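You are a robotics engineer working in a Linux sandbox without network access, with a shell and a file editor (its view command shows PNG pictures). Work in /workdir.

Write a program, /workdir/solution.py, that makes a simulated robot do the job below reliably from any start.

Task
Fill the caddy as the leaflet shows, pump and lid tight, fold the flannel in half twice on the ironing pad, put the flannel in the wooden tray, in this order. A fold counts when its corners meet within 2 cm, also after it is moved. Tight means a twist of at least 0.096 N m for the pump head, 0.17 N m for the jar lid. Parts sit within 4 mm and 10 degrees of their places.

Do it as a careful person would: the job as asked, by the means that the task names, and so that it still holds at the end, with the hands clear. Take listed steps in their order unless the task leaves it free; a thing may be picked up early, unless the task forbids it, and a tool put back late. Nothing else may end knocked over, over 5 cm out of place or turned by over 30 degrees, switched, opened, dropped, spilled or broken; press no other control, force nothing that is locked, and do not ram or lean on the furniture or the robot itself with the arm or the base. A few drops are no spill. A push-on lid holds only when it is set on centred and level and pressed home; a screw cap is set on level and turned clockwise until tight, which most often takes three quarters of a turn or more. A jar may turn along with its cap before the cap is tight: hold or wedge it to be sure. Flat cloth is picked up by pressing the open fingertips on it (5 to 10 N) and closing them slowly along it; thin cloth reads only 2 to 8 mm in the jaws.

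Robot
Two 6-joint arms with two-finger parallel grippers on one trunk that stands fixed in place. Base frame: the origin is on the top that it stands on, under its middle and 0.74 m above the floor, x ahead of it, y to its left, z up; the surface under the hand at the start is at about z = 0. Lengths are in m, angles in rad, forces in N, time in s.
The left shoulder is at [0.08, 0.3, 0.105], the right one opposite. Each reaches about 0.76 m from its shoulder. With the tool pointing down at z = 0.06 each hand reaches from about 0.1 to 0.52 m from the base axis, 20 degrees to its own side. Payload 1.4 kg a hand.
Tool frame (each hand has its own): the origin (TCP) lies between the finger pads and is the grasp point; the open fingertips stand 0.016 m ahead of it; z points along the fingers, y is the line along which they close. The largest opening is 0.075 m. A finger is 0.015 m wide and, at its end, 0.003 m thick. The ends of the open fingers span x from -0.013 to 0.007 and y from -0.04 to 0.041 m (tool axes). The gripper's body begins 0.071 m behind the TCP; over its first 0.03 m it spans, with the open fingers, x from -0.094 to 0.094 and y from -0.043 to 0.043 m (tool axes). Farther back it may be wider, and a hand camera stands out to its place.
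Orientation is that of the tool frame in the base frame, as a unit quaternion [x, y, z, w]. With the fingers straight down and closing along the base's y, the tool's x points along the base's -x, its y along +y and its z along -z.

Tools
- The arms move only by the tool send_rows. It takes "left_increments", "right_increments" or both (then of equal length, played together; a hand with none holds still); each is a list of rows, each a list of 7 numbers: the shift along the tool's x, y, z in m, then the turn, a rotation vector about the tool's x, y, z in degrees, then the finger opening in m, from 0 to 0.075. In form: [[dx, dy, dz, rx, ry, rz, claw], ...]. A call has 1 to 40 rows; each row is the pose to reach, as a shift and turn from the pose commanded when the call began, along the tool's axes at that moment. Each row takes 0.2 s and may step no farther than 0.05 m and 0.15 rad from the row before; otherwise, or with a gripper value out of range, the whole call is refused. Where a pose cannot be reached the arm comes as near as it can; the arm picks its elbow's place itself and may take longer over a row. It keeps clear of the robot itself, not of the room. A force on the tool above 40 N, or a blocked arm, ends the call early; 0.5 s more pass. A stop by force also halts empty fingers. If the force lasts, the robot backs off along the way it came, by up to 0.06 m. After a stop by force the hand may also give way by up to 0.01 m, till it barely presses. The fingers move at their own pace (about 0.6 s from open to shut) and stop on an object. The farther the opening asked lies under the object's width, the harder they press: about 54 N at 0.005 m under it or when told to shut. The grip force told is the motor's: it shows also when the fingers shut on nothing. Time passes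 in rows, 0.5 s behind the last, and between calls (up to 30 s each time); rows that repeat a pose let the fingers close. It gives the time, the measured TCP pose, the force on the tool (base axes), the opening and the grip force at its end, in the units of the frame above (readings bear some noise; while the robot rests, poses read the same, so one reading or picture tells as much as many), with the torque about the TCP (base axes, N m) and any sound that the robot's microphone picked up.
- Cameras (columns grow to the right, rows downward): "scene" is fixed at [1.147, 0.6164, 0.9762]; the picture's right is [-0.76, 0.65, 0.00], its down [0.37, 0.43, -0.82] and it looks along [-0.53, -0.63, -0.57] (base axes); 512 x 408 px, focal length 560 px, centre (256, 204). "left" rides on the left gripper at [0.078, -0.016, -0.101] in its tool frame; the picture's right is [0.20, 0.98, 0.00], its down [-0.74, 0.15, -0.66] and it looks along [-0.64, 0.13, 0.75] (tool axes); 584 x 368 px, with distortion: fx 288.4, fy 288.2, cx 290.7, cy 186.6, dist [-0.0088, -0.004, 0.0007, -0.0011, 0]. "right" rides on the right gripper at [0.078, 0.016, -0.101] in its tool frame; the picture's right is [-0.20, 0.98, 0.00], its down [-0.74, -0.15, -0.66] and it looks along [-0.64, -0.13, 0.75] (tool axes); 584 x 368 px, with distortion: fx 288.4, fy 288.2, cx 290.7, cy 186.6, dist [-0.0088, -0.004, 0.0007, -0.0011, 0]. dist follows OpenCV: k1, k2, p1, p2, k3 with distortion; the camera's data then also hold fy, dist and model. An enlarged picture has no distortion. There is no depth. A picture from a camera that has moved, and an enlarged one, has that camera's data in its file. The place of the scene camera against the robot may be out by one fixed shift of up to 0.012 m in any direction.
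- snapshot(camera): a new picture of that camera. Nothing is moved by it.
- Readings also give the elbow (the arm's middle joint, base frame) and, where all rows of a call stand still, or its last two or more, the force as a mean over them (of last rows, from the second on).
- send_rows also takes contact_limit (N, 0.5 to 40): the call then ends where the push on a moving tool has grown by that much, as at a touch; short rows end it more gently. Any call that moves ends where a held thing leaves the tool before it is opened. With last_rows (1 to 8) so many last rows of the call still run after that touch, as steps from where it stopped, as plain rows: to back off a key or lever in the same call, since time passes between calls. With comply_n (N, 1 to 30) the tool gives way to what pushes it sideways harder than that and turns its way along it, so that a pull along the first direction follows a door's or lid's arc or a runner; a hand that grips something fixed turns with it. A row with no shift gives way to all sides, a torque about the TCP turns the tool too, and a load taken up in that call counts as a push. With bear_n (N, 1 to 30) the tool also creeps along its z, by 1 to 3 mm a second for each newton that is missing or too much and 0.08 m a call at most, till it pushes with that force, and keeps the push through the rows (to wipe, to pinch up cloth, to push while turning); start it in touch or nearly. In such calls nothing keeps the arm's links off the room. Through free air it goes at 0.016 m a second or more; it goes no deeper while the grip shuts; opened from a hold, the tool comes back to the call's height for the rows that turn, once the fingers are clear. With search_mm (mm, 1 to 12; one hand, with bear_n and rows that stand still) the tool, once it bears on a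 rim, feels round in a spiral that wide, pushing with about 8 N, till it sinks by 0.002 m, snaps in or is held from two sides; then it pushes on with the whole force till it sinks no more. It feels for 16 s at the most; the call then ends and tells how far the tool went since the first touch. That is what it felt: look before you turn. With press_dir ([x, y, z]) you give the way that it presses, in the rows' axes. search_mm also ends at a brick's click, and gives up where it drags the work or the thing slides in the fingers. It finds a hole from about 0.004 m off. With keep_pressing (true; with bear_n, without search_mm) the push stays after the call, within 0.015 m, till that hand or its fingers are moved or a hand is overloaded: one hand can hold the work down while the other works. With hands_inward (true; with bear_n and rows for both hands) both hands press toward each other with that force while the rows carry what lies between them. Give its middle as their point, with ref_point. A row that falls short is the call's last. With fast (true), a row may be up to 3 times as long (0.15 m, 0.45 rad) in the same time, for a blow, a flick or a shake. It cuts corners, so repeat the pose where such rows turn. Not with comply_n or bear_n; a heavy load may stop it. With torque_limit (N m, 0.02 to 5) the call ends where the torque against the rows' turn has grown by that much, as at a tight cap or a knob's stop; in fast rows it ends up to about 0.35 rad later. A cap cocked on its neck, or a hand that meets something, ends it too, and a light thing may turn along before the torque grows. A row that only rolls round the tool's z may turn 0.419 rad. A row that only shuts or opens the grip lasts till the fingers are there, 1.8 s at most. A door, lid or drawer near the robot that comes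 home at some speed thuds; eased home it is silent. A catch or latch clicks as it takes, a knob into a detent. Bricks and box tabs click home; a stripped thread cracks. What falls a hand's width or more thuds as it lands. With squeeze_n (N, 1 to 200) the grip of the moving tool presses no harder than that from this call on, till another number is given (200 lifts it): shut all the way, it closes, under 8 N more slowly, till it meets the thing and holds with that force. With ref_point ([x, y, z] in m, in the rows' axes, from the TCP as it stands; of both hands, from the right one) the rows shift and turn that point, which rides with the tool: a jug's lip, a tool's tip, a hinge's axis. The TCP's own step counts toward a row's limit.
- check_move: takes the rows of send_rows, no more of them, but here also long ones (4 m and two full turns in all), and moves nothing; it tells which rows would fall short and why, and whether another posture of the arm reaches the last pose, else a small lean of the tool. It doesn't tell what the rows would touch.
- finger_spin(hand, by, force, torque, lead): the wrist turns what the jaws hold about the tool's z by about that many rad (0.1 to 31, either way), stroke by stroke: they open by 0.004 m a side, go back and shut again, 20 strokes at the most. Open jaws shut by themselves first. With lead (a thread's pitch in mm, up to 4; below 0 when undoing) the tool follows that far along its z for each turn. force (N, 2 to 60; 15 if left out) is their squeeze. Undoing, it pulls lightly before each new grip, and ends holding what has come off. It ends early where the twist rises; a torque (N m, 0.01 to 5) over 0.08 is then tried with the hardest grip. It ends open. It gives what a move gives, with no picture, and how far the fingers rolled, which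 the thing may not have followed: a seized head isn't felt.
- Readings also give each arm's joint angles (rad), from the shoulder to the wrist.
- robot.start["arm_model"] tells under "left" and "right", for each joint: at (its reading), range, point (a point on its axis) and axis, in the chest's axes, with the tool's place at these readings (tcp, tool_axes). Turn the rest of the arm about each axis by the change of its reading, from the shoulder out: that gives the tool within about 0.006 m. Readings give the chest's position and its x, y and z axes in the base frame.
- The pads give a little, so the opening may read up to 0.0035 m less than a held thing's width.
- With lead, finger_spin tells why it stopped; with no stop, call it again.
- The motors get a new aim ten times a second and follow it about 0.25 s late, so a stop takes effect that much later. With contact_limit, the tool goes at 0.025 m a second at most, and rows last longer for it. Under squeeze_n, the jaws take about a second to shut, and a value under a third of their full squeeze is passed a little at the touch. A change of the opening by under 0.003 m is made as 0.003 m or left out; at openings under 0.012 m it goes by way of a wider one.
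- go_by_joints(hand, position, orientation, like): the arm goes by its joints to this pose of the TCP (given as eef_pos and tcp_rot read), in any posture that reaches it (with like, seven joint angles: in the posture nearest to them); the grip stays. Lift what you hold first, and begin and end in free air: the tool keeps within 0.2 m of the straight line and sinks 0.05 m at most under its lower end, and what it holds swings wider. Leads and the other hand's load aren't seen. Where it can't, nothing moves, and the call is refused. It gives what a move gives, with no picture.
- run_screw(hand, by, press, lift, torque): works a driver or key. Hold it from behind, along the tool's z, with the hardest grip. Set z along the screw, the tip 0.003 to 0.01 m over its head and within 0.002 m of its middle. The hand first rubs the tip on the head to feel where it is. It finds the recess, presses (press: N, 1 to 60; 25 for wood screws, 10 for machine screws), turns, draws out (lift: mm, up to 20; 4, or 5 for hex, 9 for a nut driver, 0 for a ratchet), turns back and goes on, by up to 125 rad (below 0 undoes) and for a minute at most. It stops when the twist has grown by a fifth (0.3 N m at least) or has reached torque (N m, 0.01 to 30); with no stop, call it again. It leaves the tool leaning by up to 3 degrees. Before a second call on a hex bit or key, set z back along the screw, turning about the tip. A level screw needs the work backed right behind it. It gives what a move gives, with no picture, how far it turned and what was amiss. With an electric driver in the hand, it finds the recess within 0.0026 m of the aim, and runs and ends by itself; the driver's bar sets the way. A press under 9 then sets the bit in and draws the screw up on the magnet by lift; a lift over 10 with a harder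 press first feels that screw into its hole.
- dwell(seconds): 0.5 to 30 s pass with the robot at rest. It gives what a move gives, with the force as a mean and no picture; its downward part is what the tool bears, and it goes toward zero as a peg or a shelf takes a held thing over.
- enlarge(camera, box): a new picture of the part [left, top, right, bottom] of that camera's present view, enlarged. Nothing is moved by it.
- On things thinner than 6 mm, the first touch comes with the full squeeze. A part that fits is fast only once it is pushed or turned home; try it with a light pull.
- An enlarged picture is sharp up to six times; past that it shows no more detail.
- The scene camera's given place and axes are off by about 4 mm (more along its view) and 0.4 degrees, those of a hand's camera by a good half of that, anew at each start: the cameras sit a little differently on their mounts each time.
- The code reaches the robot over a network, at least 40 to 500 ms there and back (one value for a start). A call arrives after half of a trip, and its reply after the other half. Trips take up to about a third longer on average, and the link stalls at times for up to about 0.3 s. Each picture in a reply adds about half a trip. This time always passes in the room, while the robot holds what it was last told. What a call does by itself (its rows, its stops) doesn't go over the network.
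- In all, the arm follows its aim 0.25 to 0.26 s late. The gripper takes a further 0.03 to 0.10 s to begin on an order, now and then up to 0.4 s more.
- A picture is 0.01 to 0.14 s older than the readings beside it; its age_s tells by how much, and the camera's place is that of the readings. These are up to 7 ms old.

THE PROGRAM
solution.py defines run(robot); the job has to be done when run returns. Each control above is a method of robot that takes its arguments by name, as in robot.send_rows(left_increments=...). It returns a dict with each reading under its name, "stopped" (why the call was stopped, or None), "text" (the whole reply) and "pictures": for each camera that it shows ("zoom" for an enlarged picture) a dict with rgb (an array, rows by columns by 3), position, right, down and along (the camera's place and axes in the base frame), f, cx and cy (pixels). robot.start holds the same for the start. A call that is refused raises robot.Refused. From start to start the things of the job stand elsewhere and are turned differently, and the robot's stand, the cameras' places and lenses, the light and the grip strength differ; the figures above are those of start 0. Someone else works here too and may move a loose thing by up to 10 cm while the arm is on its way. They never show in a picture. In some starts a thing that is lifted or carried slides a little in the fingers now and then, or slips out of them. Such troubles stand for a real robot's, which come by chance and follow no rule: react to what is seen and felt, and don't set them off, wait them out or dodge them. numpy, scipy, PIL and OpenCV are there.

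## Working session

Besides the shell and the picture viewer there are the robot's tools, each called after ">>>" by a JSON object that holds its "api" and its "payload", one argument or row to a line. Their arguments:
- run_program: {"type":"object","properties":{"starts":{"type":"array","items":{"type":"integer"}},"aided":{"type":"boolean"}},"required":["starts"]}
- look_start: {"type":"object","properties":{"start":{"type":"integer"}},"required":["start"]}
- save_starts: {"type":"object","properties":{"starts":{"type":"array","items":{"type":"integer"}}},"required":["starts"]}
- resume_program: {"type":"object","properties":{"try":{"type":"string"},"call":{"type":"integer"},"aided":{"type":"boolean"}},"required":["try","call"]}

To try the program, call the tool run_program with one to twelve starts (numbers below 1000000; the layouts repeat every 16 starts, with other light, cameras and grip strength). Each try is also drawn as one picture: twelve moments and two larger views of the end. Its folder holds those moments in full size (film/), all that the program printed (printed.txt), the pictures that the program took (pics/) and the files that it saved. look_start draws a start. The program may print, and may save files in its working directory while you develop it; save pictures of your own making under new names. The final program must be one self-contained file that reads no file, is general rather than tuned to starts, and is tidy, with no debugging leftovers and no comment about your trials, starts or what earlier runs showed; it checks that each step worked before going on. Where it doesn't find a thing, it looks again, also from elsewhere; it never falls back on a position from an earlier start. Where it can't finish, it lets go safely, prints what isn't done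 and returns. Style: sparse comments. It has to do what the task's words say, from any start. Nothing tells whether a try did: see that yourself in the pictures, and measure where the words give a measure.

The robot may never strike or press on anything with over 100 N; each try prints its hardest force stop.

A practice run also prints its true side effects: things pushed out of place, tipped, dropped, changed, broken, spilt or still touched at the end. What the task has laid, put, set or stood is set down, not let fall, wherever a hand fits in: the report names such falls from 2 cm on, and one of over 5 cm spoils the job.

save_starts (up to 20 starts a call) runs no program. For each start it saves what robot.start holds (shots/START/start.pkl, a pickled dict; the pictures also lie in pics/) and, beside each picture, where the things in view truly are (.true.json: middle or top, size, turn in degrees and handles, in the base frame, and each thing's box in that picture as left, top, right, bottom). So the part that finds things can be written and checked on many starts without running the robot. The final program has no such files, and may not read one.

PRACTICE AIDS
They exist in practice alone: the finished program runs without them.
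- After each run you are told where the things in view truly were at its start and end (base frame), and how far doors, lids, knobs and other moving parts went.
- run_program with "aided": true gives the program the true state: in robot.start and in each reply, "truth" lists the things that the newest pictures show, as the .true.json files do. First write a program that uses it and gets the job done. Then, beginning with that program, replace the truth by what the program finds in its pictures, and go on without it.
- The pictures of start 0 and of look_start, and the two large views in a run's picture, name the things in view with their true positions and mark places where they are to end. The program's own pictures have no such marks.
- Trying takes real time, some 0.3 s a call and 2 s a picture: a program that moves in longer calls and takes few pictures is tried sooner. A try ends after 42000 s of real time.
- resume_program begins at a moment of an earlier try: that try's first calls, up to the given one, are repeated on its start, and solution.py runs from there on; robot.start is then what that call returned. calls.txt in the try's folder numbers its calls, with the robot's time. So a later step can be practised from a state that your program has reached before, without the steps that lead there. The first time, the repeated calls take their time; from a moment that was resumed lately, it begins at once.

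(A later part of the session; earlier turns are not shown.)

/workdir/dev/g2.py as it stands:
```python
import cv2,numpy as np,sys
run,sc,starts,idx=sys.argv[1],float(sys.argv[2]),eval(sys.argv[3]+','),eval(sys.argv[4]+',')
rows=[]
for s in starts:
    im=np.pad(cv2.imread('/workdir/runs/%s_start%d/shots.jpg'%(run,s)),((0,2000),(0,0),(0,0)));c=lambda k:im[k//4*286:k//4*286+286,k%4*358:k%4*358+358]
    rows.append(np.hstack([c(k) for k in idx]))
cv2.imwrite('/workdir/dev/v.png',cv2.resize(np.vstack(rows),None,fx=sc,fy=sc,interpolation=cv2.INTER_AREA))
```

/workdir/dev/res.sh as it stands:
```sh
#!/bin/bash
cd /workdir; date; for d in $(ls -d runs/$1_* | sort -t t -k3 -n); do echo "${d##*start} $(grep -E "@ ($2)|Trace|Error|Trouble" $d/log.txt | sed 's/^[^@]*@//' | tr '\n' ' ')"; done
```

>>> {"api": "run_program", "payload": {
  "starts": [0,1,2,3,4,5,6,7,8,9,10,11],
  "aided": true
}}

```text
start 0: the program ran to its end; ended at 133 s after 69 calls; force stops 0; side effects: none; picture: runs/026_start0/film.png
truly, at the start (base frame, m): dispenser bottle middle [0.331, -0.718, 0.049], turned 115.0 degrees; hand cream jar middle [0.336, -0.536, 0.021], turned 95.0 degrees; tealight holder middle [0.423, -0.653, 0.017], turned 89.0 degrees; red tealight middle [0.422, -0.572, 0.008], turned 62.0 degrees; amber glass shade middle [0.423, -0.491, 0.028], turned 89.0 degrees; soap dish middle [0.496, -0.669, 0.008], turned -173.0 degrees; slatted soap rest middle [0.335, -0.472, 0.008], turned 90.0 degrees; honey soap middle [0.495, -0.511, 0.011], turned 171.0 degrees; pump head middle [0.351, -0.62, 0.051], turned 95.0 degrees; jar lid middle [0.415, -0.771, 0.007], turned 91.0 degrees; flannel middle [0.324, -0.249, 0.025], its own corners [[0.48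, -0.384, 0.026], [0.459, -0.103, 0.027], [0.176, -0.119, 0.025], [0.197, -0.4, 0.025]], 100% lying open; ironing pad top [0.325, -0.25, 0.022], turned 92.0 degrees; wooden tray top [0.231, 0.061, 0.005], turned 82.0 degrees; bamboo caddy middle [0.23, -0.615, 0.009], turned 90.0 degrees; caddy leaflet middle [0.059, -0.654, 0.133], turned 90.0 degrees; pump block middle [0.344, -0.621, 0.027], turned 95.0 degrees
truly, at the end (base frame, m): dispenser bottle middle [0.331, -0.718, 0.049], turned 115.0 degrees; hand cream jar middle [0.336, -0.536, 0.021], turned 95.0 degrees; tealight holder middle [0.423, -0.653, 0.017], turned 89.0 degrees; red tealight middle [0.422, -0.572, 0.008], turned 62.0 degrees; amber glass shade middle [0.423, -0.491, 0.028], turned 89.0 degrees; soap dish middle [0.496, -0.669, 0.008], turned -173.0 degrees; slatted soap rest middle [0.335, -0.472, 0.008], turned 90.0 degrees; honey soap middle [0.495, -0.511, 0.011], turned 171.0 degrees; pump head middle [0.351, -0.62, 0.051], turned 95.0 degrees; jar lid middle [0.415, -0.771, 0.007], turned 91.0 degrees; flannel middle [0.241, 0.076, 0.021], its own corners [[0.298, 0.014, 0.008], [0.316, 0.018, 0.008], [0.348, 0.076, 0.038], [0.231, -0.027, 0.012]], 33% lying open; ironing pad top [0.325, -0.25, 0.022], turned 92.0 degrees; wooden tray top [0.231, 0.061, 0.005], turned 82.0 degrees; wooden tray middle [0.231, 0.061, 0.015], turned 82.0 degrees; ironing pad middle [0.325, -0.25, 0.011], turned 92.0 degrees

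start 1: the program ran to its end; ended at 122 s after 70 calls; force stops 0; side effects: none; picture: runs/026_start1/film.png
truly, at the start (base frame, m): dispenser bottle middle [0.283, -0.778, 0.049], turned 113.0 degrees; hand cream jar middle [0.275, -0.604, 0.021], turned 82.0 degrees; tealight holder middle [0.37, -0.695, 0.017], turned 90.0 degrees; red tealight middle [0.434, -0.636, 0.008], turned 73.0 degrees; amber glass shade middle [0.367, -0.556, 0.028], turned 75.0 degrees; soap dish middle [0.455, -0.785, 0.008], turned 179.0 degrees; slatted soap rest middle [0.285, -0.522, 0.008], turned 90.0 degrees; honey soap middle [0.448, -0.557, 0.011], turned -158.0 degrees; pump head middle [0.301, -0.697, 0.051], turned 98.0 degrees; jar lid middle [0.382, -0.774, 0.007], turned 91.0 degrees; flannel middle [0.297, -0.3, 0.025], its own corners [[0.462, -0.425, 0.026], [0.424, -0.146, 0.027], [0.142, -0.18, 0.025], [0.181, -0.459, 0.025]], 100% lying open; ironing pad top [0.299, -0.301, 0.022], turned 95.0 degrees; wooden tray top [0.23, 0.028, 0.005], turned 89.0 degrees; bamboo caddy middle [0.18, -0.665, 0.009], turned 90.0 degrees; caddy leaflet middle [-0.06, -0.607, 0.133], turned 81.0 degrees; pump block middle [0.295, -0.698, 0.027], turned 98.0 degrees
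truly, at the end (base frame, m): dispenser bottle middle [0.283, -0.778, 0.049], turned 113.0 degrees; hand cream jar middle [0.275, -0.604, 0.021], turned 82.0 degrees; tealight holder middle [0.37, -0.695, 0.017], turned 90.0 degrees; red tealight middle [0.434, -0.636, 0.008], turned 73.0 degrees; amber glass shade middle [0.367, -0.556, 0.028], turned 75.0 degrees; soap dish middle [0.455, -0.785, 0.008], turned 179.0 degrees; slatted soap rest middle [0.285, -0.522, 0.008], turned 90.0 degrees; honey soap middle [0.448, -0.557, 0.011], turned -158.0 degrees; pump head middle [0.301, -0.697, 0.051], turned 98.0 degrees; jar lid middle [0.382, -0.774, 0.007], turned 91.0 degrees; flannel middle [0.226, 0.038, 0.021], its own corners [[0.164, -0.022, 0.015], [0.166, -0.027, 0.021], [0.157, -0.011, 0.031], [0.167, -0.025, 0.008]], 27% lying open; ironing pad top [0.299, -0.301, 0.022], turned 95.0 degrees; wooden tray top [0.23, 0.028, 0.005], turned 89.0 degrees; wooden tray middle [0.23, 0.028, 0.015], turned 89.0 degrees; ironing pad middle [0.299, -0.301, 0.011], turned 95.0 degrees

start 2: the program ran to its end; ended at 143 s after 67 calls; force stops 0; side effects: none; picture: runs/026_start2/film.png
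truly, at the start (base frame, m): dispenser bottle middle [0.325, -0.729, 0.049], turned 102.0 degrees; hand cream jar middle [0.349, -0.558, 0.021], turned 85.0 degrees; tealight holder middle [0.42, -0.645, 0.017], turned 90.0 degrees; red tealight middle [0.42, -0.585, 0.008], turned 90.0 degrees; amber glass shade middle [0.433, -0.519, 0.028], turned 72.0 degrees; soap dish middle [0.504, -0.678, 0.008], turned 171.0 degrees; slatted soap rest middle [0.344, -0.487, 0.008], turned 85.0 degrees; honey soap middle [0.51, -0.549, 0.011], turned -178.0 degrees; pump head middle [0.345, -0.637, 0.051], turned 105.0 degrees; jar lid middle [0.416, -0.758, 0.007], turned 69.0 degrees; flannel middle [0.319, -0.263, 0.025], its own corners [[0.473, -0.4, 0.026], [0.458, -0.119, 0.027], [0.174, -0.13, 0.025], [0.19, -0.411, 0.025]], 100% lying open; ironing pad top [0.321, -0.264, 0.022], turned 91.0 degrees; wooden tray top [0.23, 0.053, 0.005], turned 79.0 degrees; bamboo caddy middle [0.23, -0.615, 0.009], turned 90.0 degrees; pump block middle [0.339, -0.638, 0.027], turned 105.0 degrees; caddy leaflet middle [-0.012, -0.643, 0.133], turned 91.0 degrees
truly, at the end (base frame, m): dispenser bottle middle [0.325, -0.729, 0.049], turned 102.0 degrees; hand cream jar middle [0.349, -0.558, 0.021], turned 85.0 degrees; tealight holder middle [0.42, -0.645, 0.017], turned 90.0 degrees; red tealight middle [0.42, -0.585, 0.008], turned 90.0 degrees; amber glass shade middle [0.433, -0.519, 0.028], turned 72.0 degrees; soap dish middle [0.504, -0.678, 0.008], turned 171.0 degrees; slatted soap rest middle [0.344, -0.487, 0.008], turned 85.0 degrees; honey soap middle [0.51, -0.549, 0.011], turned -178.0 degrees; pump head middle [0.345, -0.637, 0.051], turned 105.0 degrees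; jar lid middle [0.416, -0.758, 0.007], turned 69.0 degrees; flannel middle [0.233, 0.049, 0.021], its own corners [[0.296, -0.045, 0.008], [0.288, -0.022, 0.023], [0.289, 0.003, 0.028], [0.254, -0.041, 0.008]], 28% lying open; ironing pad top [0.321, -0.264, 0.022], turned 91.0 degrees; wooden tray top [0.23, 0.053, 0.005], turned 79.0 degrees; wooden tray middle [0.23, 0.053, 0.015], turned 79.0 degrees; ironing pad middle [0.321, -0.264, 0.011], turned 91.0 degrees

start 3: the program ran to its end; ended at 129 s after 79 calls; force stops 0; side effects: none; picture: runs/026_start3/film.png
truly, at the start (base frame, m): dispenser bottle middle [0.351, -0.719, 0.049], turned 86.0 degrees; hand cream jar middle [0.326, -0.539, 0.021], turned 94.0 degrees; tealight holder middle [0.42, -0.645, 0.017], turned 90.0 degrees; red tealight middle [0.42, -0.585, 0.008], turned 90.0 degrees; amber glass shade middle [0.429, -0.517, 0.028], turned 86.0 degrees; soap dish middle [0.497, -0.669, 0.008], turned 178.0 degrees; slatted soap rest middle [0.345, -0.467, 0.008], turned 88.0 degrees; honey soap middle [0.505, -0.552, 0.011], turned 168.0 degrees; pump head middle [0.342, -0.618, 0.051], turned 81.0 degrees; jar lid middle [0.448, -0.753, 0.007], turned 89.0 degrees; flannel middle [0.293, -0.262, 0.025], its own corners [[0.444, -0.402, 0.026], [0.434, -0.121, 0.027], [0.15, -0.127, 0.025], [0.16, -0.408, 0.025]], 100% lying open; ironing pad top [0.294, -0.263, 0.022], turned 90.0 degrees; wooden tray top [0.255, 0.064, 0.005], turned 81.0 degrees; bamboo caddy middle [0.23, -0.615, 0.009], turned 90.0 degrees; pump block middle [0.336, -0.617, 0.027], turned 81.0 degrees; caddy leaflet middle [-0.015, -0.64, 0.133], turned 81.0 degrees
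truly, at the end (base frame, m): dispenser bottle middle [0.351, -0.719, 0.049], turned 86.0 degrees; hand cream jar middle [0.326, -0.539, 0.021], turned 94.0 degrees; tealight holder middle [0.42, -0.645, 0.017], turned 90.0 degrees; red tealight middle [0.42, -0.585, 0.008], turned 90.0 degrees; amber glass shade middle [0.429, -0.517, 0.028], turned 86.0 degrees; soap dish middle [0.497, -0.669, 0.008], turned 178.0 degrees; slatted soap rest middle [0.345, -0.467, 0.008], turned 88.0 degrees; honey soap middle [0.505, -0.552, 0.011], turned 168.0 degrees; pump head middle [0.342, -0.618, 0.051], turned 81.0 degrees; jar lid middle [0.448, -0.753, 0.007], turned 89.0 degrees; flannel middle [0.246, 0.058, 0.02], its own corners [[0.178, -0.002, 0.012], [0.183, -0.008, 0.014], [0.172, 0.011, 0.025], [0.185, 0.01, 0.008]], 27% lying open; ironing pad top [0.294, -0.263, 0.022], turned 90.0 degrees; wooden tray top [0.255, 0.064, 0.005], turned 81.0 degrees; wooden tray middle [0.255, 0.064, 0.015], turned 81.0 degrees; ironing pad middle [0.294, -0.263, 0.011], turned 90.0 degrees

start 4: the program ran to its end; ended at 143 s after 68 calls; force stops 0; side effects: none; picture: runs/026_start4/film.png
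truly, at the start (base frame, m): dispenser bottle middle [0.33, -0.739, 0.049], turned 98.0 degrees; hand cream jar middle [0.321, -0.55, 0.021], turned 84.0 degrees; tealight holder middle [0.414, -0.646, 0.017], turned 94.0 degrees; red tealight middle [0.411, -0.562, 0.008], turned 96.0 degrees; amber glass shade middle [0.42, -0.48, 0.028], turned 79.0 degrees; soap dish middle [0.501, -0.695, 0.008], turned 161.0 degrees; slatted soap rest middle [0.335, -0.472, 0.008], turned 90.0 degrees; honey soap middle [0.505, -0.492, 0.011], turned -162.0 degrees; pump head middle [0.339, -0.631, 0.051], turned 87.0 degrees; jar lid middle [0.413, -0.769, 0.007], turned 82.0 degrees; flannel middle [0.31, -0.254, 0.025], its own corners [[0.457, -0.399, 0.026], [0.455, -0.118, 0.027], [0.172, -0.114, 0.025], [0.173, -0.396, 0.025]], 100% lying open; ironing pad top [0.311, -0.255, 0.022], turned 88.0 degrees; wooden tray top [0.363, 0.072, 0.005], turned 78.0 degrees; bamboo caddy middle [0.23, -0.615, 0.009], turned 90.0 degrees; caddy leaflet middle [0.022, -0.671, 0.133], turned 99.0 degrees; pump block middle [0.333, -0.63, 0.027], turned 87.0 degrees
truly, at the end (base frame, m): dispenser bottle middle [0.33, -0.739, 0.049], turned 98.0 degrees; hand cream jar middle [0.321, -0.55, 0.021], turned 84.0 degrees; tealight holder middle [0.414, -0.646, 0.017], turned 94.0 degrees; red tealight middle [0.411, -0.562, 0.008], turned 96.0 degrees; amber glass shade middle [0.42, -0.48, 0.028], turned 79.0 degrees; soap dish middle [0.501, -0.695, 0.008], turned 161.0 degrees; slatted soap rest middle [0.335, -0.472, 0.008], turned 90.0 degrees; honey soap middle [0.505, -0.492, 0.011], turned -162.0 degrees; pump head middle [0.339, -0.631, 0.051], turned 87.0 degrees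; jar lid middle [0.413, -0.769, 0.007], turned 82.0 degrees; flannel middle [0.367, 0.087, 0.022], its own corners [[0.414, 0.006, 0.016], [0.416, 0.023, 0.029], [0.412, 0.024, 0.038], [0.422, 0.004, 0.008]], 28% lying open; ironing pad top [0.311, -0.255, 0.022], turned 88.0 degrees; wooden tray top [0.363, 0.072, 0.005], turned 78.0 degrees; wooden tray middle [0.363, 0.072, 0.015], turned 78.0 degrees; ironing pad middle [0.311, -0.255, 0.011], turned 88.0 degrees

start 5: the program ran to its end; ended at 149 s after 76 calls; force stops 0; side effects: none; picture: runs/026_start5/film.png
truly, at the start (base frame, m): dispenser bottle middle [0.344, -0.704, 0.049], turned 110.0 degrees; hand cream jar middle [0.33, -0.542, 0.021], turned 86.0 degrees; tealight holder middle [0.422, -0.648, 0.017], turned 89.0 degrees; red tealight middle [0.437, -0.567, 0.008], turned 52.0 degrees; amber glass shade middle [0.429, -0.47, 0.028], turned 73.0 degrees; soap dish middle [0.502, -0.695, 0.008], turned -170.0 degrees; slatted soap rest middle [0.338, -0.457, 0.008], turned 84.0 degrees; honey soap middle [0.513, -0.497, 0.011], turned 167.0 degrees; pump head middle [0.348, -0.619, 0.051], turned 93.0 degrees; jar lid middle [0.423, -0.746, 0.007], turned 97.0 degrees; flannel middle [0.309, -0.246, 0.025], its own corners [[0.465, -0.381, 0.026], [0.446, -0.101, 0.027], [0.162, -0.115, 0.025], [0.181, -0.396, 0.025]], 100% lying open; ironing pad top [0.31, -0.247, 0.022], turned 91.0 degrees; wooden tray top [0.295, 0.084, 0.005], turned 77.0 degrees; bamboo caddy middle [0.23, -0.615, 0.009], turned 90.0 degrees; pump block middle [0.342, -0.619, 0.027], turned 93.0 degrees; caddy leaflet middle [0.002, -0.656, 0.133], turned 100.0 degrees
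truly, at the end (base frame, m): dispenser bottle middle [0.344, -0.704, 0.049], turned 110.0 degrees; hand cream jar middle [0.33, -0.542, 0.021], turned 86.0 degrees; tealight holder middle [0.422, -0.648, 0.017], turned 89.0 degrees; red tealight middle [0.437, -0.567, 0.008], turned 52.0 degrees; amber glass shade middle [0.429, -0.47, 0.028], turned 73.0 degrees; soap dish middle [0.502, -0.695, 0.008], turned -170.0 degrees; slatted soap rest middle [0.338, -0.457, 0.008], turned 84.0 degrees; honey soap middle [0.513, -0.497, 0.011], turned 167.0 degrees; pump head middle [0.348, -0.619, 0.051], turned 93.0 degrees; jar lid middle [0.423, -0.746, 0.007], turned 97.0 degrees; flannel middle [0.283, 0.093, 0.024], its own corners [[0.224, 0.03, 0.017], [0.229, 0.027, 0.022], [0.215, 0.048, 0.029], [0.226, 0.033, 0.008]], 25% lying open; ironing pad top [0.31, -0.247, 0.022], turned 91.0 degrees; wooden tray top [0.295, 0.084, 0.005], turned 77.0 degrees; wooden tray middle [0.295, 0.084, 0.015], turned 77.0 degrees; ironing pad middle [0.31, -0.247, 0.011], turned 91.0 degrees

start 6: the program ran to its end; ended at 118 s after 69 calls; force stops 0; side effects: none; picture: runs/026_start6/film.png
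truly, at the start (base frame, m): dispenser bottle middle [0.325, -0.703, 0.049], turned 98.0 degrees; hand cream jar middle [0.335, -0.545, 0.021], turned 90.0 degrees; tealight holder middle [0.416, -0.648, 0.017], turned 94.0 degrees; red tealight middle [0.46, -0.57, 0.008], turned 87.0 degrees; amber glass shade middle [0.431, -0.503, 0.028], turned 94.0 degrees; soap dish middle [0.505, -0.705, 0.008], turned -176.0 degrees; slatted soap rest middle [0.351, -0.48, 0.008], turned 89.0 degrees; honey soap middle [0.505, -0.487, 0.011], turned -163.0 degrees; pump head middle [0.327, -0.621, 0.051], turned 89.0 degrees; jar lid middle [0.415, -0.758, 0.007], turned 102.0 degrees; flannel middle [0.305, -0.259, 0.025], its own corners [[0.457, -0.4, 0.026], [0.447, -0.119, 0.027], [0.163, -0.124, 0.025], [0.173, -0.405, 0.025]], 100% lying open; ironing pad top [0.307, -0.261, 0.022], turned 90.0 degrees; wooden tray top [0.304, 0.09, 0.005], turned 118.0 degrees; bamboo caddy middle [0.23, -0.615, 0.009], turned 90.0 degrees; pump block middle [0.321, -0.621, 0.027], turned 89.0 degrees; caddy leaflet middle [0.065, -0.688, 0.133], turned 89.0 degrees
truly, at the end (base frame, m): dispenser bottle middle [0.325, -0.703, 0.049], turned 98.0 degrees; hand cream jar middle [0.335, -0.545, 0.021], turned 90.0 degrees; tealight holder middle [0.416, -0.648, 0.017], turned 94.0 degrees; red tealight middle [0.46, -0.57, 0.008], turned 87.0 degrees; amber glass shade middle [0.431, -0.503, 0.028], turned 94.0 degrees; soap dish middle [0.505, -0.705, 0.008], turned -176.0 degrees; slatted soap rest middle [0.351, -0.48, 0.008], turned 89.0 degrees; honey soap middle [0.505, -0.487, 0.011], turned -163.0 degrees; pump head middle [0.327, -0.621, 0.051], turned 89.0 degrees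; jar lid middle [0.415, -0.758, 0.007], turned 102.0 degrees; flannel middle [0.313, 0.091, 0.021], its own corners [[0.391, 0.084, 0.013], [0.398, 0.068, 0.021], [0.404, 0.08, 0.022], [0.401, 0.072, 0.008]], 28% lying open; ironing pad top [0.307, -0.261, 0.022], turned 90.0 degrees; wooden tray top [0.304, 0.09, 0.005], turned 118.0 degrees; wooden tray middle [0.304, 0.09, 0.015], turned 118.0 degrees; ironing pad middle [0.307, -0.261, 0.011], turned 90.0 degrees

start 7: the program ran to its end; ended at 128 s after 76 calls; force stops 0; side effects: none; picture: runs/026_start7/film.png
truly, at the start (base frame, m): dispenser bottle middle [0.333, -0.716, 0.049], turned 86.0 degrees; hand cream jar middle [0.352, -0.552, 0.021], turned 91.0 degrees; tealight holder middle [0.409, -0.647, 0.017], turned 85.0 degrees; red tealight middle [0.414, -0.581, 0.008], turned 95.0 degrees; amber glass shade middle [0.431, -0.51, 0.028], turned 100.0 degrees; soap dish middle [0.496, -0.726, 0.008], turned 179.0 degrees; slatted soap rest middle [0.351, -0.488, 0.008], turned 92.0 degrees; honey soap middle [0.514, -0.53, 0.011], turned 173.0 degrees; pump head middle [0.327, -0.627, 0.051], turned 90.0 degrees; jar lid middle [0.41, -0.717, 0.007], turned 90.0 degrees; flannel middle [0.294, -0.261, 0.025], its own corners [[0.449, -0.398, 0.026], [0.432, -0.117, 0.027], [0.149, -0.129, 0.025], [0.165, -0.41, 0.025]], 100% lying open; ironing pad top [0.295, -0.262, 0.022], turned 91.0 degrees; wooden tray top [0.348, 0.072, 0.005], turned 123.0 degrees; bamboo caddy middle [0.23, -0.615, 0.009], turned 90.0 degrees; pump block middle [0.321, -0.627, 0.027], turned 90.0 degrees; caddy leaflet middle [0.011, -0.652, 0.133], turned 90.0 degrees
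truly, at the end (base frame, m): dispenser bottle middle [0.333, -0.716, 0.049], turned 86.0 degrees; hand cream jar middle [0.352, -0.552, 0.021], turned 91.0 degrees; tealight holder middle [0.409, -0.647, 0.017], turned 85.0 degrees; red tealight middle [0.414, -0.581, 0.008], turned 95.0 degrees; amber glass shade middle [0.431, -0.51, 0.028], turned 100.0 degrees; soap dish middle [0.496, -0.726, 0.008], turned 179.0 degrees; slatted soap rest middle [0.351, -0.488, 0.008], turned 92.0 degrees; honey soap middle [0.514, -0.53, 0.011], turned 173.0 degrees; pump head middle [0.327, -0.627, 0.051], turned 90.0 degrees; jar lid middle [0.41, -0.717, 0.007], turned 90.0 degrees; flannel middle [0.36, 0.066, 0.018], its own corners [[0.336, -0.02, 0.014], [0.344, -0.021, 0.017], [0.315, -0.015, 0.022], [0.339, -0.027, 0.008]], 29% lying open; ironing pad top [0.295, -0.262, 0.022], turned 91.0 degrees; wooden tray top [0.348, 0.072, 0.005], turned 123.0 degrees; wooden tray middle [0.348, 0.072, 0.015], turned 123.0 degrees; ironing pad middle [0.295, -0.262, 0.011], turned 91.0 degrees

start 8: the program ran to its end; ended at 119 s after 68 calls; force stops 0; side effects: none; picture: runs/026_start8/film.png
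truly, at the start (base frame, m): dispenser bottle middle [0.334, -0.735, 0.049], turned 72.0 degrees; hand cream jar middle [0.324, -0.549, 0.021], turned 89.0 degrees; tealight holder middle [0.42, -0.645, 0.017], turned 90.0 degrees; red tealight middle [0.389, -0.557, 0.008], turned 92.0 degrees; amber glass shade middle [0.503, -0.478, 0.028], turned 102.0 degrees; soap dish middle [0.5, -0.672, 0.008], turned -174.0 degrees; slatted soap rest middle [0.368, -0.467, 0.008], turned 83.0 degrees; honey soap middle [0.499, -0.572, 0.011], turned 177.0 degrees; pump head middle [0.338, -0.639, 0.051], turned 97.0 degrees; jar lid middle [0.447, -0.761, 0.007], turned 76.0 degrees; flannel middle [0.331, -0.259, 0.025], its own corners [[0.482, -0.399, 0.026], [0.472, -0.118, 0.027], [0.188, -0.123, 0.025], [0.198, -0.405, 0.025]], 100% lying open; ironing pad top [0.332, -0.26, 0.022], turned 90.0 degrees; wooden tray top [0.367, 0.056, 0.005], turned 73.0 degrees; bamboo caddy middle [0.23, -0.615, 0.009], turned 90.0 degrees; caddy leaflet middle [0.011, -0.67, 0.133], turned 95.0 degrees; pump block middle [0.332, -0.639, 0.027], turned 97.0 degrees
truly, at the end (base frame, m): dispenser bottle middle [0.334, -0.735, 0.049], turned 72.0 degrees; hand cream jar middle [0.324, -0.549, 0.021], turned 89.0 degrees; tealight holder middle [0.42, -0.645, 0.017], turned 90.0 degrees; red tealight middle [0.389, -0.557, 0.008], turned 92.0 degrees; amber glass shade middle [0.503, -0.478, 0.028], turned 102.0 degrees; soap dish middle [0.5, -0.672, 0.008], turned -174.0 degrees; slatted soap rest middle [0.368, -0.467, 0.008], turned 83.0 degrees; honey soap middle [0.499, -0.572, 0.011], turned 177.0 degrees; pump head middle [0.338, -0.639, 0.051], turned 97.0 degrees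; jar lid middle [0.447, -0.761, 0.007], turned 76.0 degrees; flannel middle [0.382, 0.065, 0.019], its own corners [[0.448, -0.016, 0.023], [0.423, -0.02, 0.022], [0.426, 0.016, 0.023], [0.397, -0.013, 0.008]], 30% lying open; ironing pad top [0.332, -0.26, 0.022], turned 90.0 degrees; wooden tray top [0.367, 0.056, 0.005], turned 73.0 degrees; wooden tray middle [0.367, 0.056, 0.015], turned 73.0 degrees; ironing pad middle [0.332, -0.26, 0.011], turned 90.0 degrees

start 9: the program ran to its end; ended at 129 s after 84 calls; force stops 0; side effects: none; picture: runs/026_start9/film.png
truly, at the start (base frame, m): dispenser bottle middle [0.281, -0.802, 0.049], turned 83.0 degrees; hand cream jar middle [0.271, -0.609, 0.021], turned 88.0 degrees; tealight holder middle [0.365, -0.698, 0.017], turned 89.0 degrees; red tealight middle [0.369, -0.622, 0.008], turned 78.0 degrees; amber glass shade middle [0.383, -0.537, 0.028], turned 81.0 degrees; soap dish middle [0.45, -0.766, 0.008], turned 173.0 degrees; slatted soap rest middle [0.281, -0.537, 0.008], turned 84.0 degrees; honey soap middle [0.441, -0.649, 0.011], turned 157.0 degrees; pump head middle [0.292, -0.682, 0.051], turned 92.0 degrees; jar lid middle [0.369, -0.805, 0.007], turned 70.0 degrees; flannel middle [0.312, -0.304, 0.025], its own corners [[0.474, -0.432, 0.026], [0.442, -0.153, 0.027], [0.159, -0.181, 0.025], [0.191, -0.46, 0.025]], 100% lying open; ironing pad top [0.313, -0.305, 0.022], turned 94.0 degrees; wooden tray top [0.19, 0.039, 0.005], turned 94.0 degrees; bamboo caddy middle [0.18, -0.665, 0.009], turned 90.0 degrees; caddy leaflet middle [-0.083, -0.624, 0.133], turned 91.0 degrees; pump block middle [0.285, -0.682, 0.027], turned 92.0 degrees
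truly, at the end (base frame, m): dispenser bottle middle [0.281, -0.802, 0.049], turned 83.0 degrees; hand cream jar middle [0.271, -0.609, 0.021], turned 88.0 degrees; tealight holder middle [0.365, -0.698, 0.017], turned 89.0 degrees; red tealight middle [0.369, -0.622, 0.008], turned 78.0 degrees; amber glass shade middle [0.383, -0.537, 0.028], turned 81.0 degrees; soap dish middle [0.45, -0.766, 0.008], turned 173.0 degrees; slatted soap rest middle [0.281, -0.537, 0.008], turned 84.0 degrees; honey soap middle [0.441, -0.649, 0.011], turned 157.0 degrees; pump head middle [0.292, -0.682, 0.051], turned 92.0 degrees; jar lid middle [0.369, -0.805, 0.007], turned 70.0 degrees; flannel middle [0.275, -0.151, 0.029], its own corners [[0.329, -0.107, 0.039], [0.233, -0.063, 0.056], [0.229, -0.067, 0.036], [0.233, -0.311, 0.029]], 37% lying open; ironing pad top [0.313, -0.304, 0.022], turned 94.0 degrees; wooden tray top [0.19, 0.039, 0.005], turned 94.0 degrees; wooden tray middle [0.19, 0.039, 0.015], turned 94.0 degrees; ironing pad middle [0.313, -0.304, 0.011], turned 94.0 degrees

start 10: the program ran to its end; ended at 120 s after 67 calls; force stops 0; side effects: none; picture: runs/026_start10/film.png
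truly, at the start (base frame, m): dispenser bottle middle [0.279, -0.804, 0.049], turned 103.0 degrees; hand cream jar middle [0.3, -0.628, 0.021], turned 100.0 degrees; tealight holder middle [0.37, -0.695, 0.017], turned 90.0 degrees; red tealight middle [0.432, -0.601, 0.008], turned 97.0 degrees; amber glass shade middle [0.373, -0.519, 0.028], turned 116.0 degrees; soap dish middle [0.449, -0.786, 0.008], turned -176.0 degrees; slatted soap rest middle [0.285, -0.504, 0.008], turned 93.0 degrees; honey soap middle [0.456, -0.527, 0.011], turned -179.0 degrees; pump head middle [0.29, -0.717, 0.051], turned 106.0 degrees; jar lid middle [0.376, -0.803, 0.007], turned 87.0 degrees; flannel middle [0.322, -0.287, 0.025], its own corners [[0.473, -0.428, 0.026], [0.463, -0.147, 0.027], [0.179, -0.151, 0.025], [0.189, -0.433, 0.025]], 100% lying open; ironing pad top [0.323, -0.288, 0.022], turned 90.0 degrees; wooden tray top [0.339, 0.036, 0.005], turned 94.0 degrees; bamboo caddy middle [0.18, -0.665, 0.009], turned 90.0 degrees; caddy leaflet middle [-0.031, -0.724, 0.133], turned 90.0 degrees; pump block middle [0.284, -0.718, 0.027], turned 106.0 degrees
truly, at the end (base frame, m): dispenser bottle middle [0.279, -0.804, 0.049], turned 103.0 degrees; hand cream jar middle [0.3, -0.628, 0.021], turned 100.0 degrees; tealight holder middle [0.37, -0.695, 0.017], turned 90.0 degrees; red tealight middle [0.432, -0.601, 0.008], turned 97.0 degrees; amber glass shade middle [0.373, -0.519, 0.028], turned 116.0 degrees; soap dish middle [0.449, -0.786, 0.008], turned -176.0 degrees; slatted soap rest middle [0.285, -0.504, 0.008], turned 93.0 degrees; honey soap middle [0.456, -0.527, 0.011], turned -179.0 degrees; pump head middle [0.29, -0.717, 0.051], turned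 106.0 degrees; jar lid middle [0.376, -0.803, 0.007], turned 87.0 degrees; flannel middle [0.35, 0.039, 0.02], its own corners [[0.44, 0.002, 0.024], [0.417, -0.025, 0.009], [0.424, -0.002, 0.026], [0.401, -0.014, 0.011]], 28% lying open; ironing pad top [0.323, -0.288, 0.022], turned 90.0 degrees; wooden tray top [0.339, 0.036, 0.005], turned 94.0 degrees; wooden tray middle [0.339, 0.036, 0.015], turned 94.0 degrees; ironing pad middle [0.323, -0.288, 0.011], turned 90.0 degrees

start 11: the program ran to its end; ended at 126 s after 72 calls; force stops 0; side effects: none; picture: runs/026_start11/film.png
truly, at the start (base frame, m): dispenser bottle middle [0.325, -0.72, 0.049], turned 103.0 degrees; hand cream jar middle [0.332, -0.559, 0.021], turned 92.0 degrees; tealight holder middle [0.42, -0.645, 0.017], turned 90.0 degrees; red tealight middle [0.42, -0.585, 0.008], turned 90.0 degrees; amber glass shade middle [0.428, -0.519, 0.028], turned 86.0 degrees; soap dish middle [0.499, -0.674, 0.008], turned 168.0 degrees; slatted soap rest middle [0.342, -0.484, 0.008], turned 73.0 degrees; honey soap middle [0.509, -0.532, 0.011], turned 176.0 degrees; pump head middle [0.33, -0.64, 0.051], turned 94.0 degrees; jar lid middle [0.413, -0.727, 0.007], turned 91.0 degrees; flannel middle [0.331, -0.239, 0.025], its own corners [[0.479, -0.384, 0.026], [0.476, -0.102, 0.027], [0.192, -0.101, 0.025], [0.195, -0.382, 0.025]], 100% lying open; ironing pad top [0.332, -0.241, 0.022], turned 88.0 degrees; wooden tray top [0.266, 0.085, 0.005], turned 79.0 degrees; bamboo caddy middle [0.23, -0.615, 0.009], turned 90.0 degrees; caddy leaflet middle [0.048, -0.641, 0.133], turned 92.0 degrees; pump block middle [0.324, -0.641, 0.027], turned 94.0 degrees
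truly, at the end (base frame, m): dispenser bottle middle [0.325, -0.72, 0.049], turned 103.0 degrees; hand cream jar middle [0.332, -0.559, 0.021], turned 92.0 degrees; tealight holder middle [0.42, -0.645, 0.017], turned 90.0 degrees; red tealight middle [0.42, -0.585, 0.008], turned 90.0 degrees; amber glass shade middle [0.428, -0.519, 0.028], turned 86.0 degrees; soap dish middle [0.499, -0.674, 0.008], turned 168.0 degrees; slatted soap rest middle [0.342, -0.484, 0.008], turned 73.0 degrees; honey soap middle [0.509, -0.532, 0.011], turned 176.0 degrees; pump head middle [0.33, -0.64, 0.051], turned 94.0 degrees; jar lid middle [0.413, -0.727, 0.007], turned 91.0 degrees; flannel middle [0.249, 0.078, 0.018], its own corners [[0.179, 0.021, 0.014], [0.188, 0.014, 0.02], [0.18, 0.032, 0.031], [0.171, 0.021, 0.008]], 29% lying open; ironing pad top [0.332, -0.24, 0.022], turned 88.0 degrees; wooden tray top [0.266, 0.085, 0.005], turned 79.0 degrees; wooden tray middle [0.266, 0.085, 0.015], turned 79.0 degrees; ironing pad middle [0.332, -0.24, 0.011], turned 88.0 degrees
```

```bash
cd /workdir; for s in 0 2 4 6 8 10 1 3 5 7 9 11; do echo "$s $(grep -E '@ (FOLD|STOP|JUMP|held|tips|EDGE|CARRY)' runs/026_start$s/log.txt | sed 's/^[^@]*@//' | cut -c1-110 | tr '\n' ' ') W $(grep NIP runs/026_start$s/log.txt | sed 's/.* w //' | tr '\n' ' ')"; done; python dev/g2.py 026 .55 1,3,9,2 0,2,3,6,7,8,9,10
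```

```text
0  FOLD1 mid [[-1,25,0],[-21,-27,-21]]  EDGE held [71,-51]  FOLD2 [[5,-12,25],[6,-36,28],[22,-6,30],[-33,54,79]] 98  CARRY 0.045 10 change [[-65,-45],[-6,30],[-4,6],[75,9]] z [12,8,8,38] 156  W 6.1 4.0 11.5 7.6 
2  FOLD1 mid [[-37,21,-1],[-3,-3,-7]]  EDGE held [50,-51]  FOLD2 [[-24,-12,25],[28,2,25],[0,-8,41],[-4,18,48]] 54  CARRY 0.06 10 change [[-1,-7],[-11,-18],[6,13],[6,12]] z [8,8,23,28] 56  W 5.9 6.3 10.1 12.6 
4  FOLD1 mid [[11,14,-6],[-8,9,-7]]  EDGE held [41,-53]  FOLD2 [[8,-16,25],[2,-20,31],[-1,11,37],[-9,25,43]] 46  CARRY 0.045 18 change [[0,7],[-3,11],[-1,-2],[3,-16]] z [8,16,29,38] 22  W 5.1 6.0 4.5 7.8 
6  FOLD1 mid [[29,15,-6],[1,10,-8]]  EDGE held [40,-51]  FOLD2 [[13,4,25],[-11,0,31],[-4,-8,38],[3,4,40]] 25  CARRY 0.06 18 change [[-13,-9],[8,11],[0,2],[4,-4]] z [8,13,21,22] 17  W 4.3 4.7 11.1 10.1 
8  FOLD1 mid [[-52,5,0],[-7,-9,-7]]  EDGE held [45,-52]  FOLD2 [[-24,-15,25],[33,5,25],[-1,-14,40],[-8,23,41]] 60  CARRY 0.045 26 change [[0,3],[-7,-6],[4,2],[4,1]] z [8,23,22,23] 51  W 5.6 5.0 9.3 10.2 
10  FOLD1 mid [[-60,1,0],[2,-6,-7]]  EDGE held [47,-50]  FOLD2 [[-23,-6,25],[28,10,25],[-7,-17,38],[2,13,41]] 53  CARRY 0.06 26 change [[3,3],[-7,0],[3,2],[2,-5]] z [11,24,9,26] 42  W 6.3 5.0 11.5 9.0 
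1  held [[40,38],[31,-55]]  STOP stopped in row 1 (left hand): the arm was blocked (arm near the other arm); the commanded   tips [[11,4,13],[25,11,16]] [32, 37]  FOLD1 near [[-4,2,-6],[-1,20,-18]]  EDGE held [57,51]  FOLD2 [[0,-4,25],[3,-5,31],[0,-6,38],[-4,16,54]] 22  CARRY 0.045 10 change [[3,1],[-3,4],[3,1],[-3,-6]] z [8,15,21,31] 18  W 4.4 4.0 7.0 8.8 
3  held [[44,41],[36,-50]]  tips [[0,0,0],[0,0,2]] [38, 39]  FOLD1 near [[-3,-3,-6],[2,13,-17]]  EDGE held [57,49]  FOLD2 [[-3,-1,25],[0,2,31],[4,-9,34],[-1,8,47]] 18  CARRY 0.06 10 change [[7,9],[-1,-7],[1,-1],[-8,-1]] z [8,12,14,25] 22  W 5.0 0.0 4.0 7.7 13.9 
5  held [[43,42],[34,-48]]  tips [[-1,0,0],[0,-1,1]] [39, 40]  FOLD1 near [[-6,-2,-16],[-7,21,-20]]  EDGE held [58,49]  FOLD2 [[-3,-2,25],[0,-1,38],[5,-7,40],[-2,9,50]] 17  CARRY 0.045 18 change [[5,1],[1,-3],[2,0],[-9,2]] z [8,17,22,29] 25  W 5.0 0.0 3.1 12.4 13.0 
7  held [[43,40],[38,-42]]  tips [[0,0,1],[1,0,0]] [39, 40]  STOP stopped in row 3 (left hand): the arm was blocked (arm near the other arm); the commanded   FOLD1 near [[-22,-3,-31],[-12,10,-16]]  EDGE held [59,50]  FOLD2 [[1,-7,25],[2,-1,31],[5,-7,37],[-8,15,44]] 26  CARRY 0.06 18 change [[0,-1],[1,0],[3,1],[-4,0]] z [8,14,17,22] 30  W 5.3 0.0 4.1 7.9 13.9 
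9  held [[41,41],[33,-48]]  tips [[0,0,0],[3,4,6]] [38, 38]  FOLD1 near [[-9,-5,-32],[4,4,-12]]  EDGE held [169,49]  FOLD2 [[-79,-159,38],[87,4,45],[-1,79,56],[-6,76,36]] 250  CARRY 0.045 26 change [[45,-13],[-12,21],[-17,-4],[-16,-4]] z [29,39,56,36] 248  W 4.2 4.2 10.8 0.0 0.0 0.0 
11  held [[43,39],[34,-51]]  tips [[0,0,-1],[-1,1,1]] [39, 39]  FOLD1 near [[-4,-1,-6],[-1,27,-20]]  EDGE held [52,49]  FOLD2 [[-3,-1,25],[1,0,31],[3,-7,34],[-1,8,47]] 15  CARRY 0.06 26 change [[-5,-1],[-1,-2],[7,0],[-1,2]] z [8,14,20,31] 20  W 4.9 4.2 12.2 12.2 
```

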